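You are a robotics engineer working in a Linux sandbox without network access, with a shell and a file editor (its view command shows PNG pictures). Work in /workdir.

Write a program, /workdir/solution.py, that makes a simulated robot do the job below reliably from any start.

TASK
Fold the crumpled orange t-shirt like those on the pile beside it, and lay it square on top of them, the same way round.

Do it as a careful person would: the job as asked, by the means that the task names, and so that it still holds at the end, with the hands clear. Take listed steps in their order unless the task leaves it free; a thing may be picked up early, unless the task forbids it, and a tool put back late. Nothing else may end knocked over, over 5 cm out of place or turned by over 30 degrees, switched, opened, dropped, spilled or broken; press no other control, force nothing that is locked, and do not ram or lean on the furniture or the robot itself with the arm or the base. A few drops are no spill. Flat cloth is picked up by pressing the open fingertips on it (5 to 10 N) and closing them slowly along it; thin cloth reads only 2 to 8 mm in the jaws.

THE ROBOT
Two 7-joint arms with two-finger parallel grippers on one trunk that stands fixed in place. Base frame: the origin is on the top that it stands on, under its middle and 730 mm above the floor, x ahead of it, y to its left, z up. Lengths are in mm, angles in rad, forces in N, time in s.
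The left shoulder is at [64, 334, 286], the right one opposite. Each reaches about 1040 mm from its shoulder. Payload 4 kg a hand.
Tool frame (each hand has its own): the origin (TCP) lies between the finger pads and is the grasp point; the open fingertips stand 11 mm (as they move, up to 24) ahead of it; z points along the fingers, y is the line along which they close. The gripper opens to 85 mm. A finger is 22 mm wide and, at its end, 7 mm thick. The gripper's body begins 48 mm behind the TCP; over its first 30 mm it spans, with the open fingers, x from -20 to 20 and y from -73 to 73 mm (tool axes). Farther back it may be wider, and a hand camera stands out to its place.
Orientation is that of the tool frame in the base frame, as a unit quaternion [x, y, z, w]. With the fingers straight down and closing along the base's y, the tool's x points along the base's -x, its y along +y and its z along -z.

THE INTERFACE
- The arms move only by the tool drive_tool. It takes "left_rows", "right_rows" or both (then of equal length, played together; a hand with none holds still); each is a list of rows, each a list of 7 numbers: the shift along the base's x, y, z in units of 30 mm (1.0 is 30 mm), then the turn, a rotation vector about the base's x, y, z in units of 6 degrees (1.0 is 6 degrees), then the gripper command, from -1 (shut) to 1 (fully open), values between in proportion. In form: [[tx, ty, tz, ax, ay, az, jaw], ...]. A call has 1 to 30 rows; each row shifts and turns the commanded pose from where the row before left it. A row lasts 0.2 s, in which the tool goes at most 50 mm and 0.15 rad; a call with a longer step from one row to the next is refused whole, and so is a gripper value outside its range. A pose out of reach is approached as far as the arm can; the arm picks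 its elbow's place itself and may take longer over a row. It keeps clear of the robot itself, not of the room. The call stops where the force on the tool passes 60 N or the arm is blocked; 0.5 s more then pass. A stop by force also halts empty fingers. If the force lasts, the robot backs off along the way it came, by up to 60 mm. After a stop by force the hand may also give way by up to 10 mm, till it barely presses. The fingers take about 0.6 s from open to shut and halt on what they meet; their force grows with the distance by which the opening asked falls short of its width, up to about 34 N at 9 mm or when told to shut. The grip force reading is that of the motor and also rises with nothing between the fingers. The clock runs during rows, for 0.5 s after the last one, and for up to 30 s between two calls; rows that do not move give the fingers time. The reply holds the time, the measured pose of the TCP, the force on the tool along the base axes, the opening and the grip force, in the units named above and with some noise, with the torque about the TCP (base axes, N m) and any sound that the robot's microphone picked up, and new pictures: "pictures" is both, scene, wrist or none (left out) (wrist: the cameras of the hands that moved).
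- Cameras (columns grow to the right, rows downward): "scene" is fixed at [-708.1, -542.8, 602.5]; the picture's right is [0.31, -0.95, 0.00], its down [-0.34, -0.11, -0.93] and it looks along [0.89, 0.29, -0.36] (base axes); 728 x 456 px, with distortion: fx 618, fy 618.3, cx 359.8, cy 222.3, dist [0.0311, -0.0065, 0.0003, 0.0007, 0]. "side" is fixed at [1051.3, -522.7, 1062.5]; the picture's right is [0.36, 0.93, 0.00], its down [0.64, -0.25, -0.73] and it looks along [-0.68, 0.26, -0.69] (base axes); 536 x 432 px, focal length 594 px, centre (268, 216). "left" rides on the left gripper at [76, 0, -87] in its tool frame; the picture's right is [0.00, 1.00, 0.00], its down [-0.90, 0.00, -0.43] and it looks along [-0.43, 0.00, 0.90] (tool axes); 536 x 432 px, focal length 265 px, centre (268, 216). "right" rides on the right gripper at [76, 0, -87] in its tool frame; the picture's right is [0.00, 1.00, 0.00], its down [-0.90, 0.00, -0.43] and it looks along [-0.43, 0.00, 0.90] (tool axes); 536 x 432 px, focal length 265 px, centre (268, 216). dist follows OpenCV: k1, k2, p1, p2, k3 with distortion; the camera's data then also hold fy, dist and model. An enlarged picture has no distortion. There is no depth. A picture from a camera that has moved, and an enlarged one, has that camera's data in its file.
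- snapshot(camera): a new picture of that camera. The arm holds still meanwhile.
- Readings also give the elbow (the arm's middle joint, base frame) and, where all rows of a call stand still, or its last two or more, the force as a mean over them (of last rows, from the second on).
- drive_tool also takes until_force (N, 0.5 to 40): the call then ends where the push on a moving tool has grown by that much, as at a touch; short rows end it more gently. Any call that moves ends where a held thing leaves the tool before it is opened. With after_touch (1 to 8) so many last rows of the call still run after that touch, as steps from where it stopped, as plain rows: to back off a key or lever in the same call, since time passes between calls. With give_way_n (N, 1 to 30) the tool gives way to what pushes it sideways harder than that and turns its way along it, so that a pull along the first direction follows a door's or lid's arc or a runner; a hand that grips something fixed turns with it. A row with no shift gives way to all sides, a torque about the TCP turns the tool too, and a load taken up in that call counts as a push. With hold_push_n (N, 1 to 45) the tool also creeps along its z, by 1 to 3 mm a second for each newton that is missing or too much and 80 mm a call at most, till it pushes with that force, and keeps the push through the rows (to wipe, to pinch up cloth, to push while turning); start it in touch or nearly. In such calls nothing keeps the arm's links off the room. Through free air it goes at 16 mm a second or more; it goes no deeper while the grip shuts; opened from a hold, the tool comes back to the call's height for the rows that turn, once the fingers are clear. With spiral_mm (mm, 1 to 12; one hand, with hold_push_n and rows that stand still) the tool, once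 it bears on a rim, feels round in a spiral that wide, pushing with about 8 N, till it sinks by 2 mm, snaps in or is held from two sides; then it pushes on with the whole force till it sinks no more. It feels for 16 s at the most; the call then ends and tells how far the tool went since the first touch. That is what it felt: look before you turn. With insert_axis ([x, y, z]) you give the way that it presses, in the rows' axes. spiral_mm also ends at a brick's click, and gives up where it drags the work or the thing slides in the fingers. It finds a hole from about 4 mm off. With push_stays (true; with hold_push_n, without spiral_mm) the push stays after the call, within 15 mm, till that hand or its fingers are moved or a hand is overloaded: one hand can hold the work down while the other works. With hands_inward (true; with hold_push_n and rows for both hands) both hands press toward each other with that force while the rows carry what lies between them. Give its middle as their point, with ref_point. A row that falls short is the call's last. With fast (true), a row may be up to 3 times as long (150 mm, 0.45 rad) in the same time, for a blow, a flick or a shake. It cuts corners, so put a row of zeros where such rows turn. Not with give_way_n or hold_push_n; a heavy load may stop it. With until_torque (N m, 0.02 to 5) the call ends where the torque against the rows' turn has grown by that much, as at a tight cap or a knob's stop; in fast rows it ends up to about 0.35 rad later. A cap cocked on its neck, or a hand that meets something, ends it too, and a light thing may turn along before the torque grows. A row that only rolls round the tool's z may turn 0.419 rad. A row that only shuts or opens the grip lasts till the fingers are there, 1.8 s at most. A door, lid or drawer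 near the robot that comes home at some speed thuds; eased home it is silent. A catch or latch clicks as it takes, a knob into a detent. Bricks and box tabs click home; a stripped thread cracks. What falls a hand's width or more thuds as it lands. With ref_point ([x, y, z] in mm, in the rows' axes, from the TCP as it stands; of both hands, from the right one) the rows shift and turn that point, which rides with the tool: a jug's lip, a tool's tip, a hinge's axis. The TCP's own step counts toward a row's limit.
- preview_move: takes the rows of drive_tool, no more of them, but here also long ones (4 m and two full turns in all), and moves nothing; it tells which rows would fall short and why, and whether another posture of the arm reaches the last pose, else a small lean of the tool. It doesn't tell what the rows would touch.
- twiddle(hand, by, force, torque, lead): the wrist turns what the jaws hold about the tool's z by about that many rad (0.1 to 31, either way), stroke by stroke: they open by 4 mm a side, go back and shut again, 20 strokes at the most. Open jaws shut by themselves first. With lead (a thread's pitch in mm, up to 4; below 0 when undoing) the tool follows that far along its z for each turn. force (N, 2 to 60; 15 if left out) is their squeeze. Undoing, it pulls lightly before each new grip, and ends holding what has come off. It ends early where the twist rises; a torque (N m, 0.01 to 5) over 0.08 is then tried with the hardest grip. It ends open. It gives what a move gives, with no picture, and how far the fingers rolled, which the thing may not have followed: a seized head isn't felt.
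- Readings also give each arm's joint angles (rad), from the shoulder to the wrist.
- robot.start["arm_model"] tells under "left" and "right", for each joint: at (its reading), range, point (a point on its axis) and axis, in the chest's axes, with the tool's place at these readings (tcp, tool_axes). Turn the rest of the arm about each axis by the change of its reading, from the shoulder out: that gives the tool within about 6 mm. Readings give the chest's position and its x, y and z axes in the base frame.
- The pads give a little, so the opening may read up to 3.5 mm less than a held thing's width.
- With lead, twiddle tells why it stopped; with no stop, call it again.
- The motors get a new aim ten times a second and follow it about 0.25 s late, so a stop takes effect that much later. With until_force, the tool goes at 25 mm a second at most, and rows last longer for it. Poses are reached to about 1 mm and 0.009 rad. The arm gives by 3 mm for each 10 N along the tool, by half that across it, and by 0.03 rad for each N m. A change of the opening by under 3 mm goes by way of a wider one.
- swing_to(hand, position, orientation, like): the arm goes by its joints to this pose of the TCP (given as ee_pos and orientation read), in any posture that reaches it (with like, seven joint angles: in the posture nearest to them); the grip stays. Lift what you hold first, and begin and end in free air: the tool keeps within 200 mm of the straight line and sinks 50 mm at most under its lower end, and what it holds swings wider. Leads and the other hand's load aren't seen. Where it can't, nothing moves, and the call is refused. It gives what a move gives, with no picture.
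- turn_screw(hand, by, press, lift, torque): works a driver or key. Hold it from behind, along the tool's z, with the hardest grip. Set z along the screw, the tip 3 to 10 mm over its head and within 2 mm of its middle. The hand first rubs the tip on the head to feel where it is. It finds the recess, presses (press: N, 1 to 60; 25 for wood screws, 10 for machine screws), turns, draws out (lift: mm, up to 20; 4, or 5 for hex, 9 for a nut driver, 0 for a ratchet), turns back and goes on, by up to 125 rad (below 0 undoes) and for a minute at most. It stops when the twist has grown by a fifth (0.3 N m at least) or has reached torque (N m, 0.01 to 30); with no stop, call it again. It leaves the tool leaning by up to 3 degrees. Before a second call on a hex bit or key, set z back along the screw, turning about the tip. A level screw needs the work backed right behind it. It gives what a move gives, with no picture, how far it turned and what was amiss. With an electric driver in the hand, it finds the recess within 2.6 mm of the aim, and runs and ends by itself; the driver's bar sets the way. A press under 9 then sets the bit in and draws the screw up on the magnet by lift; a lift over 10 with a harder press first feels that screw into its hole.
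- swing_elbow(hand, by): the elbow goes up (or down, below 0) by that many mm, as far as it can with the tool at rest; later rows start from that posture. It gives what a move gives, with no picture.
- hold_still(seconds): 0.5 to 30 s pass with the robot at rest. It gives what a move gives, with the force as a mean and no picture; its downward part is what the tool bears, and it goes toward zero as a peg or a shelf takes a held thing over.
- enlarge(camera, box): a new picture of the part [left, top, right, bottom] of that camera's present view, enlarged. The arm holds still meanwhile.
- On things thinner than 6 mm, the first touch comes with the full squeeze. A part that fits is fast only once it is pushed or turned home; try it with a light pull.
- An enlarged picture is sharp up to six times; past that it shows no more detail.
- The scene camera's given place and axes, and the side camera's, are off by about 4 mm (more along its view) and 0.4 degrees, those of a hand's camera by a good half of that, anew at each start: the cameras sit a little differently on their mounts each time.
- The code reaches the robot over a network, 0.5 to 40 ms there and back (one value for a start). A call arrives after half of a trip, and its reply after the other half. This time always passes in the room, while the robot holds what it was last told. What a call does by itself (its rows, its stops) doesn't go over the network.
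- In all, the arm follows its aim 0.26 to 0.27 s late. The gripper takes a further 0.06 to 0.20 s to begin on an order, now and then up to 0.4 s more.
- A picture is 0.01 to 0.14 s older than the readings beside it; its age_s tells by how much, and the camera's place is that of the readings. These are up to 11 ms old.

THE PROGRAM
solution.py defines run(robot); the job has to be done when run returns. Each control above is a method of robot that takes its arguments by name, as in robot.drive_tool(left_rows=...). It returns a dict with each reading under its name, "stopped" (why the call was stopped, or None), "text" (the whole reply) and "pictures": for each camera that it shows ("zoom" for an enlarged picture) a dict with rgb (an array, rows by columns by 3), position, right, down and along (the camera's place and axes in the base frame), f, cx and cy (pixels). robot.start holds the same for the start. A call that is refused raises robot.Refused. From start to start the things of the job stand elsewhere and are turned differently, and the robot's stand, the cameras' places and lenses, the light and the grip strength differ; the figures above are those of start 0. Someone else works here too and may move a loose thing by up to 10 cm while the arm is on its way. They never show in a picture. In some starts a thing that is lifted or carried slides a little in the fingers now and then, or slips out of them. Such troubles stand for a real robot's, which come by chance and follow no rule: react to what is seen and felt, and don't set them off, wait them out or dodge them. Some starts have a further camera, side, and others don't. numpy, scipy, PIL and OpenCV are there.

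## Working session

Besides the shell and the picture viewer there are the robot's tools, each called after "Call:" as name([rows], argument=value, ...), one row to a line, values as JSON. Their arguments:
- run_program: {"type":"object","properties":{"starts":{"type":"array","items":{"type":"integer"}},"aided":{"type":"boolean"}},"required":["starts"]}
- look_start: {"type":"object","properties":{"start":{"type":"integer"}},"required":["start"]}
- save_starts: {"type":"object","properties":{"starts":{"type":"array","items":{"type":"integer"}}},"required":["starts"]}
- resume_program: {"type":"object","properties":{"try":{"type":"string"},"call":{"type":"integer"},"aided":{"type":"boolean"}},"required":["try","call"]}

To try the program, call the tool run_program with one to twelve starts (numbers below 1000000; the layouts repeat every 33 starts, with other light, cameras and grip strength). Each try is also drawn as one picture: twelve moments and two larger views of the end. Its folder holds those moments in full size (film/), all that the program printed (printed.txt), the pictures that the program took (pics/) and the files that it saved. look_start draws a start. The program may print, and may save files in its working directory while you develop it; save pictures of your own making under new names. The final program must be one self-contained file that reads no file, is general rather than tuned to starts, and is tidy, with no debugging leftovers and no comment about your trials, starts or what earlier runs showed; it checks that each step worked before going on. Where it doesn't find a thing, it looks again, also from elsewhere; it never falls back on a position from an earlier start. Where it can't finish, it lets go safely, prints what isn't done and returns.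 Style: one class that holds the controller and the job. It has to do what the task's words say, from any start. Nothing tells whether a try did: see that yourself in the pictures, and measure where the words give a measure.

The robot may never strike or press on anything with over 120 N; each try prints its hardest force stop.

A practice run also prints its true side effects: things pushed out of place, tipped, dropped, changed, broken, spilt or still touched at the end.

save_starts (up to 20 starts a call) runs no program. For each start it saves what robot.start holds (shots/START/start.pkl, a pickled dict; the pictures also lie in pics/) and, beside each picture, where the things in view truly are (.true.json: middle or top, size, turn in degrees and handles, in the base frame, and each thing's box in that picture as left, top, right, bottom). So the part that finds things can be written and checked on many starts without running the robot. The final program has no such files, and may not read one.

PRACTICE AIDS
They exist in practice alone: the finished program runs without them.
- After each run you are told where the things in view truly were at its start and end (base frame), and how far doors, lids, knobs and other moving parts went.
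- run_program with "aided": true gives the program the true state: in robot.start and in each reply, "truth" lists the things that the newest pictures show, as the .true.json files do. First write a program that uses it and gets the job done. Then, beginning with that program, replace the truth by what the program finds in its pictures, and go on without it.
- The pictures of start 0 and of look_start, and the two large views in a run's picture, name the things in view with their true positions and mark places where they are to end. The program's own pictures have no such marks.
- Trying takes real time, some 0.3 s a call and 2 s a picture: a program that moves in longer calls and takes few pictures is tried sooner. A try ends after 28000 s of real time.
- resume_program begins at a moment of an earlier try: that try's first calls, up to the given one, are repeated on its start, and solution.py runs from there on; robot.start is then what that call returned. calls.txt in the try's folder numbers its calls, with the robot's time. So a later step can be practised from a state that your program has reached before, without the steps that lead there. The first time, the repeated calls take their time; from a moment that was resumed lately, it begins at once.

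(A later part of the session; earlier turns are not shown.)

```bash
cd /workdir && ls -la . src dev && wc -l src/*.py solution.py && cat mk.sh
```

```text
.:
total 92
drwxr-xr-x  9 agent agent  4096 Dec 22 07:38 .
drwxr-xr-x 22 root  root   4096 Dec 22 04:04 ..
drwxr-xr-x  2 agent agent  4096 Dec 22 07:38 dev
-rwxr-xr-x  1 agent agent   126 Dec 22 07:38 mk.sh
drwxr-xr-x  3 agent agent  4096 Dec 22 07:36 old
drwxr-xr-x  2 agent agent  4096 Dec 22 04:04 pics
drwxr-xr-x 58 agent agent  4096 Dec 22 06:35 runs
drwxr-xr-x 35 agent agent  4096 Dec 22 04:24 shots
-rw-r--r--  1 agent agent 50854 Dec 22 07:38 solution.py
drwxr-xr-x  2 agent agent  4096 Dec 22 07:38 src
drwxr-xr-x  3 agent agent  4096 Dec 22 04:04 start0

dev:
total 27892
drwxr-xr-x 2 agent agent    4096 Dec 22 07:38 .
drwxr-xr-x 9 agent agent    4096 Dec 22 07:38 ..
-rw-r--r-- 1 agent agent     651 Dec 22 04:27 e1.py
-rw-r--r-- 1 agent agent    1505 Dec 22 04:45 e2.py
-rw-r--r-- 1 agent agent    1899 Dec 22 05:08 e3.py
-rw-r--r-- 1 agent agent    4374 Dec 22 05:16 e4.py
-rw-r--r-- 1 agent agent   13427 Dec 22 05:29 e5.py
-rw-r--r-- 1 agent agent   15855 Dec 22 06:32 e6.py
-rw-r--r-- 1 agent agent    2445 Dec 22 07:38 e7.py
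-rw-r--r-- 1 agent agent     618 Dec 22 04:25 geo.py
-rw-r--r-- 1 agent agent    1092 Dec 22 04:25 lay.py
-rw-r--r-- 1 agent agent    1058 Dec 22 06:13 lg.py
-rw-r--r-- 1 agent agent    3381 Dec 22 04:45 lib0.py
-rw-r--r-- 1 agent agent     547 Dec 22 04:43 m.py
-rw-r--r-- 1 agent agent   14955 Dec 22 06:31 mock.py
-rw-r--r-- 1 agent agent    1143 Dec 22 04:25 mont.py
-rw-r--r-- 1 agent agent    1328 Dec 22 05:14 mos.py
-rw-r--r-- 1 agent agent  152639 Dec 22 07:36 o.png
-rw-r--r-- 1 agent agent 1085959 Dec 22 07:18 o1.png
-rw-r--r-- 1 agent agent 2332718 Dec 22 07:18 o2.png
-rw-r--r-- 1 agent agent     724 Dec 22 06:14 pin.py
-rw-r--r-- 1 agent agent     829 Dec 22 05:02 pole.py
-rw-r--r-- 1 agent agent    2832 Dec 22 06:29 render.py
-rw-r--r-- 1 agent agent     714 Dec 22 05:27 rm.py
-rw-r--r-- 1 agent agent 4913618 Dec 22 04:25 scene0.png
-rw-r--r-- 1 agent agent 4911119 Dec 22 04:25 scene1.png
-rw-r--r-- 1 agent agent 3838846 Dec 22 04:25 scene2.png
-rw-r--r-- 1 agent agent    2581 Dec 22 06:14 sh.py
-rw-r--r-- 1 agent agent 4137577 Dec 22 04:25 side0.png
-rw-r--r-- 1 agent agent 3936667 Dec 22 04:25 side1.png
-rw-r--r-- 1 agent agent 2979948 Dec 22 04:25 side2.png
-rw-r--r-- 1 agent agent   31480 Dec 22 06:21 sol007.py
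-rw-r--r-- 1 agent agent   39591 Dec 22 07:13 sol010.py
-rw-r--r-- 1 agent agent    1297 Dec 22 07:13 st.py
-rw-r--r-- 1 agent agent     456 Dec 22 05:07 t1.py
-rw-r--r-- 1 agent agent    1937 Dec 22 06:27 t2.py
-rw-r--r-- 1 agent agent     546 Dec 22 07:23 t3.py
-rw-r--r-- 1 agent agent    1107 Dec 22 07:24 t4.py
-rw-r--r-- 1 agent agent    2078 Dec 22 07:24 t5.py
-rw-r--r-- 1 agent agent    5140 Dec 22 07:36 t6.py
-rw-r--r-- 1 agent agent     525 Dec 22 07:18 tr.py
-rw-r--r-- 1 agent agent     615 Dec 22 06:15 v1.py

src:
total 64
drwxr-xr-x 2 agent agent  4096 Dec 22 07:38 .
drwxr-xr-x 9 agent agent  4096 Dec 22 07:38 ..
-rw-r--r-- 1 agent agent 12660 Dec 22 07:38 a_geom.py
-rw-r--r-- 1 agent agent  8106 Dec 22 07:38 b_sight.py
-rw-r--r-- 1 agent agent  6406 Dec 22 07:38 c_motion.py
-rw-r--r-- 1 agent agent 19608 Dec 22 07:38 d_job.py
-rw-r--r-- 1 agent agent  1629 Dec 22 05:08 dev_log.py
  257 src/a_geom.py
  161 src/b_sight.py
  119 src/c_motion.py
  339 src/d_job.py
   32 src/dev_log.py
  962 solution.py
 1870 total
#!/bin/sh
cd /workdir && cat src/a_geom.py src/b_sight.py src/c_motion.py src/d_job.py src/dev_log.py dev/$1.py > solution.py
```

```bash
cd /workdir && cat src/a_geom.py src/b_sight.py
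```

```text
"""Spread a crumpled t-shirt, fold it like those on the pile and lay it on top of them."""
import itertools

import cv2
import numpy as np
from scipy import ndimage, optimize
from scipy.spatial import cKDTree
from scipy.spatial.transform import Rotation

# A hand's pose is [x, y, z, yaw, lean x, lean y]: with no lean the fingers point down, the tool's x
# (the camera's side) points along yaw, and the lean tips the fingers that many rad toward x and y.
HANDS = ("left", "right")
OTHER = {"left": "right", "right": "left"}
SHOULDER = {"left": np.array([60.0, 330.0, 286.0]), "right": np.array([60.0, -330.0, 286.0])}
UPPER_ARM, FOREARM, HAND_LENGTH = 421.0, 314.0, 310.0
PINCH_HEIGHT, RELEASE_HEIGHT, CAMERA_PITCH = 21.0, 33.0, 0.445
# The fixed parts of the robot as capsules (end, end, radius): mast, head, mast plate, arm columns.
TRUNK = [((0, 0, 90), (-160, 0, 800), 24), ((-120, -70, 850), (-120, 70, 850), 75), ((-80, 0, 60), (50, 0, 60), 50),
         ((60, 330, 0), (60, 330, 290), 50), ((60, -330, 0), (60, -330, 290), 50)]
ARM_RADII = np.array([50, 55, 45, 45, 50, 48, 48, 45, 36, 36, 28, 22], float)


def wrap(angle):
    return (angle + np.pi) % (2 * np.pi) - np.pi


def heading(angle):
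    return np.stack([np.cos(angle), np.sin(angle)], -1)


def bearing(vector):
    return np.arctan2(vector[..., 1], vector[..., 0])


def length(vector):
    return np.sqrt((vector * vector).sum(-1))


def blend(a, b, share):
    """Points between a and b, one row for each share."""
    return np.asarray(a, float) + np.multiply.outer(share, np.asarray(b, float) - a)


def placed(points, origin, angle):
    """Points (across, along) of a frame at origin whose 'along' points toward angle."""
    points, along = np.asarray(points, float), heading(np.asarray(angle, float))[..., None, :]
    across = np.stack([along[..., 1], -along[..., 0]], -1)
    return np.asarray(origin, float)[..., None, :] + points[..., :1] * across + points[..., 1:] * along


def local(points, origin, angle):
    """The inverse of placed, for one frame."""
    return (np.asarray(points, float) - origin) @ np.array([heading(angle - np.pi / 2), heading(angle)]).T


def tool_axes(pose):
    yaw, lx, ly = pose[..., 3], pose[..., 4], pose[..., 5]
    lean = np.hypot(lx, ly)
    sine, versine = np.sinc(lean / np.pi), -0.5 * np.sinc(lean / (2 * np.pi)) ** 2
    share = np.cos(yaw) * lx + np.sin(yaw) * ly
    x = np.stack([np.cos(yaw) + share * versine * lx, np.sin(yaw) + share * versine * ly, share * sine], -1)
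    z = np.stack([lx * sine, ly * sine, -np.cos(lean)], -1)
    return x, np.cross(z, x), z


def rotation(pose):
    return Rotation.from_matrix(np.stack(tool_axes(pose), -1))


def azimuth(hand, point):
    """The direction of a point from the arm's column; the cut lies on the arm's outer rear side."""
    side = np.sign(SHOULDER[hand][1])
    return wrap(bearing(point[..., :2] - SHOULDER[hand][:2]) + 0.6 * side) - 0.6 * side


def elbow_angles(out, up):
    """For a wrist so far out and up from the shoulder: its distance and the two links' elevations."""
    span = np.hypot(out, up)
    d = np.clip(span, 120.0, UPPER_ARM + FOREARM - 0.1)
    rise = np.arctan2(up, out)
    upper = rise + np.arccos((UPPER_ARM ** 2 + d * d - FOREARM ** 2) / (2 * UPPER_ARM * d))
    fore = rise - np.arccos((FOREARM ** 2 + d * d - UPPER_ARM ** 2) / (2 * FOREARM * d))
    return span, upper, fore


def lean_table():
    """The least outward lean with which the hand reaches each (radius, height), on a 20 mm grid."""
    radius, height, lean = np.meshgrid(np.arange(0, 1100, 20.0), np.arange(0, 1000, 20.0),
                                       np.linspace(-0.7, 1.7, 97), indexing="ij")
    out = radius - HAND_LENGTH * np.sin(lean)
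    span, _, fore = elbow_angles(out, height + HAND_LENGTH * np.cos(lean) - SHOULDER["left"][2])
    slack = np.minimum.reduce([690 - span, span - 280, 300 * (1.86 - np.abs(fore + np.pi / 2 - lean)), out - 90])
    best = np.argmax(np.minimum(slack, 0) - np.abs(lean), -1)
    return ndimage.gaussian_filter(lean[0, 0][best], 0.8, mode="nearest")


LEAN_TABLE = lean_table()


def reach_lean(hand, point):
    radius = length(point[..., :2] - SHOULDER[hand][:2])
    lean = ndimage.map_coordinates(LEAN_TABLE, [radius.ravel() / 20, point[..., 2].ravel() / 20], order=1, mode="nearest")
    return lean.reshape(radius.shape)[..., None] * heading(azimuth(hand, point))


def posed(hand, xy, z, yaw=None):
    """The pose at a place that leans no more than it has to; without a yaw the camera faces outward."""
    xy = np.asarray(xy, float)
    point = np.concatenate([xy, np.broadcast_to(z, xy.shape[:-1])[..., None]], -1)
    yaw = azimuth(hand, point) if yaw is None else np.broadcast_to(yaw, xy.shape[:-1])
    return np.concatenate([point, np.asarray(yaw)[..., None], reach_lean(hand, point)], -1)


def facing(hand, xy, yaw):
    """A yaw, or its opposite where that twists the wrist less."""
    outward = azimuth(hand, np.asarray(xy, float))
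    return outward + wrap(2 * (yaw - outward)) / 2


def grip_yaw(hand, xy, yaw, later, turn):
    """A yaw or its opposite, whichever suits the wrist both here and, after a turn, at a later place."""
    middle = (azimuth(hand, xy) + azimuth(hand, later) - turn) / 2
    return middle + wrap(2 * (yaw - middle)) / 2


def pinch_pose(hand, xy, yaw, top=0.0):
    """The pose with both fingertips pressed on a level surface, so the hand may lean only along its yaw."""
    pose = posed(hand, xy, top + PINCH_HEIGHT, yaw)
    ahead = heading(pose[..., 3])
    share = (pose[..., 4:] * ahead).sum(-1)
    lean = np.clip(length(pose[..., 4:]) ** 2 * share / (share ** 2 + 1e-3), -0.5, 0.5)[..., None]
    rise = PINCH_HEIGHT * (np.cos(lean) - 1) + 9 * np.abs(np.sin(lean))
    return np.concatenate([pose[..., :2] - 10 * lean * ahead, pose[..., 2:3] + rise, pose[..., 3:4], lean * ahead], -1)


def arm_shape(hand, pose):
    """The centres of the spheres that cover the arm, elbow up, and the slack in its joints (about mm)."""
    x, y, z = tool_axes(pose)
    tcp, shoulder = pose[..., :3], SHOULDER[hand]
    wrist = tcp - HAND_LENGTH * z
    out, turn = length(wrist[..., :2] - shoulder[:2]), azimuth(hand, wrist)
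    span, upper, _ = elbow_angles(out, wrist[..., 2] - shoulder[2])
    elbow = shoulder + UPPER_ARM * np.concatenate([np.cos(upper)[..., None] * heading(turn), np.sin(upper)[..., None]], -1)
    fore = wrist - elbow
    bend = np.arccos(np.clip((fore * z).sum(-1) / length(fore), -1, 1))
    slack = [728 - span, 1.5 * (span - 248), 300 * (2.02 - bend), out - 45,
             300 * (3.15 - np.abs(turn)), 150 * (2.95 - np.abs(pose[..., 3] - turn))]
    centres = [(shoulder + 2 * elbow) / 3, elbow, elbow + fore / 3, wrist - fore / 3, wrist, tcp - 225 * z, tcp - 145 * z,
               tcp - 160 * z + 55 * x, tcp - 75 * z + 30 * y, tcp - 75 * z - 30 * y, tcp - 87 * z + 76 * x, tcp - 10 * z]
    return np.stack(centres, -2), np.stack(slack, -1)


def trunk_distance(points):
    nearest = np.inf
    for a, b, radius in TRUNK:
        offset, axis = points - a, np.subtract(b, a, dtype=float)
        along = np.clip(offset @ axis / (axis @ axis), 0, 1)
        nearest = np.minimum(nearest, length(offset - along[..., None] * axis) - radius)
    return nearest


def margins(poses):
    """How far (mm) one arm or both are from each joint limit, from the trunk and from each other."""
    found, spheres = [], []
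    for hand, pose in poses.items():
        centres, slack = arm_shape(hand, pose)
        found += [slack, trunk_distance(centres) - ARM_RADII]
        spheres.append(centres)
    if len(spheres) == 2:
        found.append((length(spheres[0][..., None, :] - spheres[1][..., None, :, :]) - ARM_RADII).min(-1) - ARM_RADII)
    shape = found[-1].shape[:-1]
    return np.concatenate([np.broadcast_to(part, shape + part.shape[-1:]) for part in found], -1)


def clearance(poses):
    return margins(poses).min(-1)


def led(hand, points, start, end, share):
    """A path through the points whose yaw and lean pass from those of start to those of end."""
    lean = reach_lean(hand, points)
    lean += blend(start[4:] - reach_lean(hand, start[:3]), end[4:] - reach_lean(hand, end[:3]), share)
    return np.column_stack([points, blend(start[3], end[3], share), lean])


def swung(hand, start, end, share):
    """A first guess at a way: round the arm's column, and drawn in where it has to pass the mast."""
    base, ends = SHOULDER[hand][:2], np.array([start, end])
    first, last = azimuth(hand, ends)
    turn, radius, z = blend(first, last, share), blend(*length(ends[:, :2] - base), share), blend(start[2], end[2], share)
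    mast = -2.0 * np.sign(base[1])
    if (first - mast) * (last - mast) < 0:
        middle = np.clip((mast - first) / (last - first), 0.35, 0.65)
        turn = np.interp(share, [0, middle, 1], [first, mast, last])
        pull = np.interp(share, [0, middle - 0.12, middle + 0.12, 1], [0, 1, 1, 0])
        radius += pull * (185 - radius)
        z += pull * (np.clip(z, 330, 590) - z)
    way = led(hand, np.column_stack([base + radius[:, None] * heading(turn), z]), start, end, share)
    way[:, 3] = turn + blend(start[3] - first, end[3] - last, share)
    return way


def route(starts, ends, floor):
    """Smooth ways for the hands in ends that keep clear of the robot and, between their ends, above floor."""
    share, order = np.linspace(0, 1, 31), np.arange(1, 8)
    waves, scale = np.sin(np.pi * np.outer(share, order)) / order, np.array([1, 1, 1, 1 / 150, 1 / 250, 1 / 250])
    moving, stiffness = list(ends), (1 + 0.1 * order ** 2)[:, None]
    lines = np.array([blend(starts[hand], ends[hand], share) for hand in moving])
    guess = np.array([swung(hand, starts[hand], ends[hand], share) for hand in moving])
    lowest = np.array([np.minimum.reduce([np.full_like(share, floor), line[0, 2] + 2500 * share, line[-1, 2] + 2500 * (1 - share)])
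                       for line in lines])
    nudges = np.vstack([np.zeros(6 * len(moving)), np.eye(6 * len(moving))]).reshape(-1, len(moving), 1, 6) * scale

    def ways(bends):
        return lines + waves @ bends.reshape(len(moving), -1, 6) * scale

    def cost(bends):
        tried = ways(bends) + nudges
        poses = {**starts, **{hand: tried[:, i] for i, hand in enumerate(moving)}}
        harm = (np.maximum(30 - margins(poses), 0) ** 2).sum(-1) + (np.maximum(lowest - tried[..., 2], 0) ** 2).sum(1)
        slope = (harm[1:] - harm[0]).reshape(len(moving), 6, -1).transpose(0, 2, 1)
        bends = bends.reshape(len(moving), -1, 6)
        return 20 * harm[0].sum() + (stiffness * bends ** 2).sum(), (20 * waves.T @ slope + 2 * stiffness * bends).ravel()

    first = (np.linalg.pinv(waves) @ ((guess - lines) / scale)).ravel()
    best = optimize.minimize(cost, first, jac=True, method="L-BFGS-B", options={"maxfun": 45, "ftol": 2e-3}).x
    found = dict(zip(moving, ways(best)))
    return found, clearance({**starts, **found}).min()


def vantage(hand, target, z=380.0, ahead=130.0):
    """A pose from which the hand's camera looks down on a place, so far ahead of the picture's middle."""
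    turn, far, height = azimuth(hand, target), length(target - SHOULDER[hand][:2]), z + 110
    radius = np.clip(far - ahead - 30, 170, 680)
    lean = min(CAMERA_PITCH + np.arctan2(far - radius - 30, height) - np.arctan2(ahead, height), np.arcsin(min(1, (radius - 90) / 310)))
    return outlook(hand, turn, radius, lean, z)


def outlook(hand, turn, radius, lean, z):
    """A pose so far from the arm's column, from which its camera looks out along turn."""
    return np.array([*SHOULDER[hand][:2] + radius * heading(turn), z, turn, *lean * heading(turn)])


def bar_ways(starts, keys, turns):
    """The ways of two hands that carry a bar through keys [x, y, z, angle, span], each at its turn to the bar."""
    first, second = starts.values()
    keys = np.array(keys, float)
    angle = keys[0, 3] + wrap(bearing(second - first) - keys[0, 3])
    keys = np.vstack([[*(first + second)[:3] / 2, angle, length((second - first)[:2])], keys])
    marks = np.linspace(0, len(keys) - 1, 12 * len(keys) - 11)
    bar = np.column_stack([np.interp(marks, np.arange(len(keys)), part) for part in keys.T])
    share, ways = np.minimum(marks, 1), {}
    for (hand, start), side in zip(starts.items(), (-0.5, 0.5)):
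        points = bar[:, :3] + side * np.column_stack([bar[:, 4:] * heading(bar[:, 3]), (1 - share) * (second - first)[2]])
        ways[hand] = led(hand, points, start, posed(hand, points[-1, :2], points[-1, 2]), share)
        ways[hand][:, 3] = bar[:, 3] + blend(start[3] - angle, turns.get(hand, start[3] - angle), share)
    return ways


# Half the flat shirt's outline (across, along) from the hem's middle: hem, side, sleeve, shoulder, collar.
OUTLINE = np.array([(0, 0), (167, 0), (172, 275), (216, 264), (270, 358), (150, 436), (56, 481), (28, 469), (0, 465)], float)
EMBLEM = np.array([0.0, 342.0])
MIRROR = np.array([-1.0, 1.0])
CELL = 2.5
# The shirt is folded at so much to either side of its middle, then across at so much from its hem.
SIDE_FOLD, HALF_FOLD = 107.0, 237.0
PACKET = np.array([SIDE_FOLD, 122.0])
TIP_HOLD, HEM_HOLD, SHOULDER_HOLD = np.array([-256.0, 351.0]), np.array([122.0, 18.0]), np.array([104.0, 438.0])
# What shows of the shirt once it is laid down from a sleeve's tip and the opposite corner of the hem.
CHEST = np.vstack([[(171, 230)], OUTLINE[2:], OUTLINE[-2:5:-1] * MIRROR, [(-110, 455)]])


def grid(centre, reach, cell=CELL):
    steps = np.arange(-reach, reach + cell / 2, cell)
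    return np.stack(np.meshgrid(centre[0] + steps, centre[1] + steps, indexing="ij"), -1)


def sample(field, cells, points):
    """The values of a field over a grid at any points; zero outside the grid."""
    index = (points - cells[0, 0]) / (cells[1, 0, 0] - cells[0, 0, 0])
    return ndimage.map_coordinates(np.asarray(field, np.float32), np.moveaxis(index, -1, 0), order=1)


def project(picture, points):
    """The pixels at which a picture shows these points; far off for points behind the camera."""
    seen = (points - np.asarray(picture["position"])) @ np.array([picture["right"], picture["down"], picture["along"]]).T
    pixels = seen[..., :2] / np.maximum(seen[..., 2:], 1e-3) * picture["f"] + [picture["cx"], picture["cy"]]
    return np.clip(pixels, -1e4, 1e4).astype(np.float32)


def overhead(picture, image, cells, z):
    """An image of a picture's size, drawn on a level grid at height z."""
    return cv2.remap(image, project(picture, np.dstack([cells, np.full(cells.shape[:2], z)])), None, cv2.INTER_LINEAR)


def tints(picture):
    """For each pixel: log red over green, log green over blue, and log green."""
    logs = np.log(cv2.GaussianBlur(np.asarray(picture["rgb"], np.float32), (0, 0), 0.7) + 2)
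    return np.dstack([logs[..., 0] - logs[..., 1], logs[..., 1] - logs[..., 2], logs[..., 1]])


def materials(picture):
    """For each pixel, whether it shows orange cloth, bare wood, or something pale like the print."""
    red, yellow, light = np.moveaxis(tints(picture), -1, 0)
    orange = (red > 0.42) & (yellow > 0.3) & (light > 3.0)
    wood = (red <= 0.42) & (red + yellow > 0.26) & (light > 3.9)
    return np.dstack([orange, wood, (red < 0.36) & (light > 4.5)]).astype(np.float32)


def hidden(picture, centres, radii):
    """The pixels that these spheres cover."""
    mask = np.zeros(picture["rgb"].shape[:2], np.uint8)
    for centre, radius in zip(centres, radii):
        sight = centre - picture["position"]
        if sight @ picture["along"] > radius:
            rim = np.linalg.svd(sight[None])[2][1:]
            ring = centre + radius * heading(np.linspace(0, 2 * np.pi, 14)) @ rim
            cv2.fillConvexPoly(mask, project(picture, ring).astype(np.int32), 1)
    return mask > 0


def biggest(mask):
    labels, count = ndimage.label(mask)
    return labels == 1 + np.argmax(np.bincount(labels.ravel(), minlength=2)[1:]) if count else mask


def rim_points(line, spacing=8.0):
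    """Points along a line that runs anticlockwise round a shape, and the outward normal at each."""
    points, normals = [], []
    for a, b in zip(line, line[1:]):
        count = max(1, round(length(b - a) / spacing))
        points.append(blend(a, b, (np.arange(count) + 0.5) / count))
        normals.append(np.tile(heading(bearing(b - a) - np.pi / 2), (count, 1)))
    return np.vstack(points), np.vstack(normals)


def fit_outline(cells, field, line, angles):
    """The origin and angle at which a line best follows the rim of a field (1 in, -1 out), and how well."""
    points, normals = rim_points(line)
    middle, cell = points.mean(0), cells[1, 0, 0] - cells[0, 0, 0]
    field = np.asarray(field, np.float32)

    def probes(gap):
        return np.vstack([points - gap * normals, points + gap * normals]) - middle

    signs = np.repeat([0.5, -0.5], len(points)) / len(points)
    rough = cv2.GaussianBlur(field, (0, 0), 7 / cell)[::2, ::2]
    half, tries = int(length(probes(11)).max() / cell / 2) + 2, []
    padded = np.pad(rough, half)
    for angle in angles:
        stamp = np.zeros((2 * half + 1, 2 * half + 1), np.float32)
        np.add.at(stamp, tuple(np.round(placed(probes(11), (0, 0), angle) / cell / 2 + half).astype(int).T), signs)
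        _, score, _, (column, row) = cv2.minMaxLoc(cv2.matchTemplate(padded, stamp, cv2.TM_CCORR))
        tries.append((score, *cells[2 * row, 2 * column], angle))
    fine, pairs = cv2.GaussianBlur(field, (0, 0), 3.5 / cell), probes(7)
    first = np.array(max(tries)[1:])
    best = optimize.minimize(lambda guess: -signs @ sample(fine, cells, placed(pairs, guess[:2], guess[2])), first,
                             method="Nelder-Mead", options={"initial_simplex": first + np.eye(4, 3) * [5, 5, 0.04], "xatol": 0.01})
    return placed([-middle], best.x[:2], best.x[2])[0], wrap(best.x[2]), -best.fun


def own_fingers(picture):
    """The pixels in which a hand's camera may show that hand."""
    rows, columns = np.indices(picture["rgb"].shape[:2])
    aside, low = np.abs(columns - picture["cx"]) / picture["f"], (rows - picture["cy"]) / picture["f"]
    return (low > 0.58) | ((low > 0.12) & (aside > 0.33))


def layers(picture, cells, z):
    """Which cells of a level grid at height z show cloth, wood and something pale."""
    return np.moveaxis(overhead(picture, picture["materials"], cells, z) > 0.5, -1, 0)


def cloth_map(pictures, cells, z):
    """The cells with cloth on them, those that are bare, and those with print."""
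    orange, wood, pale = np.stack([layers(picture, cells, z) for picture in pictures], 1)
    cloth = ndimage.binary_opening(orange.any(0) & ~wood.any(0))
    holes = ndimage.binary_fill_holes(ndimage.binary_closing(cloth, iterations=2))
    printed = ndimage.binary_erosion(holes, iterations=3) & (pale & ~orange).any(0)
    return holes, wood.any(0) & ~holes, printed


def table_map(pictures, cells):
    """The table: the hull of the even, bright wood that reaches out from under the robot."""
    under = (np.abs(cells[..., 0] - 70) < 80) & (np.abs(cells[..., 1]) < 280)
    votes = np.zeros(under.shape)
    for picture in pictures:
        wood, light = layers(picture, cells, 0)[1], overhead(picture, picture["light"], cells, 0)
        sure = wood & (under | ndimage.binary_erosion(votes > 0, iterations=8))
        if sure.sum() > 150:
            bright = light > np.median(light[sure]) - 0.45
            even = ndimage.morphological_gradient(light, 3) < 0.13
            labels = ndimage.label(ndimage.binary_opening(wood & even & bright, iterations=2))[0]
            top = labels == 1 + np.argmax(np.bincount(labels[sure], minlength=2)[1:])
            votes += ndimage.binary_dilation(top, iterations=2) - 1.5 * (wood & ~bright)
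    seen = np.argwhere(biggest(ndimage.binary_opening(votes > 0, iterations=2) | under))
    return cv2.fillConvexPoly(np.zeros(under.shape, np.uint8), cv2.convexHull(seen[:, ::-1].astype(np.int32)), 1) > 0


def depth_inside(mask, cell):
    return cell * (ndimage.distance_transform_edt(mask) - ndimage.distance_transform_edt(~mask))


def covering(polygon, spacing=45.0):
    """Points round a polygon and all over it."""
    inner = grid(polygon.mean(0), 400, spacing).reshape(-1, 2)
    within = [cv2.pointPolygonTest(polygon.astype(np.float32), tuple(point), True) > spacing / 2 for point in inner]
    return np.vstack([polygon, rim_points(np.vstack([polygon, polygon[:1]]), 1.5 * spacing)[0], inner[within]])


def box(half):
    return half * np.array([(1, -1), (1, 1), (-1, 1), (-1, -1), (1, -1)])


def beyond(points, centre, angle, half):
    """How far points lie outside a rectangle."""
    excess = np.abs(local(points, centre, angle)) - half
    return length(np.maximum(excess, 0)) + np.minimum(excess.max(-1), 0)
```

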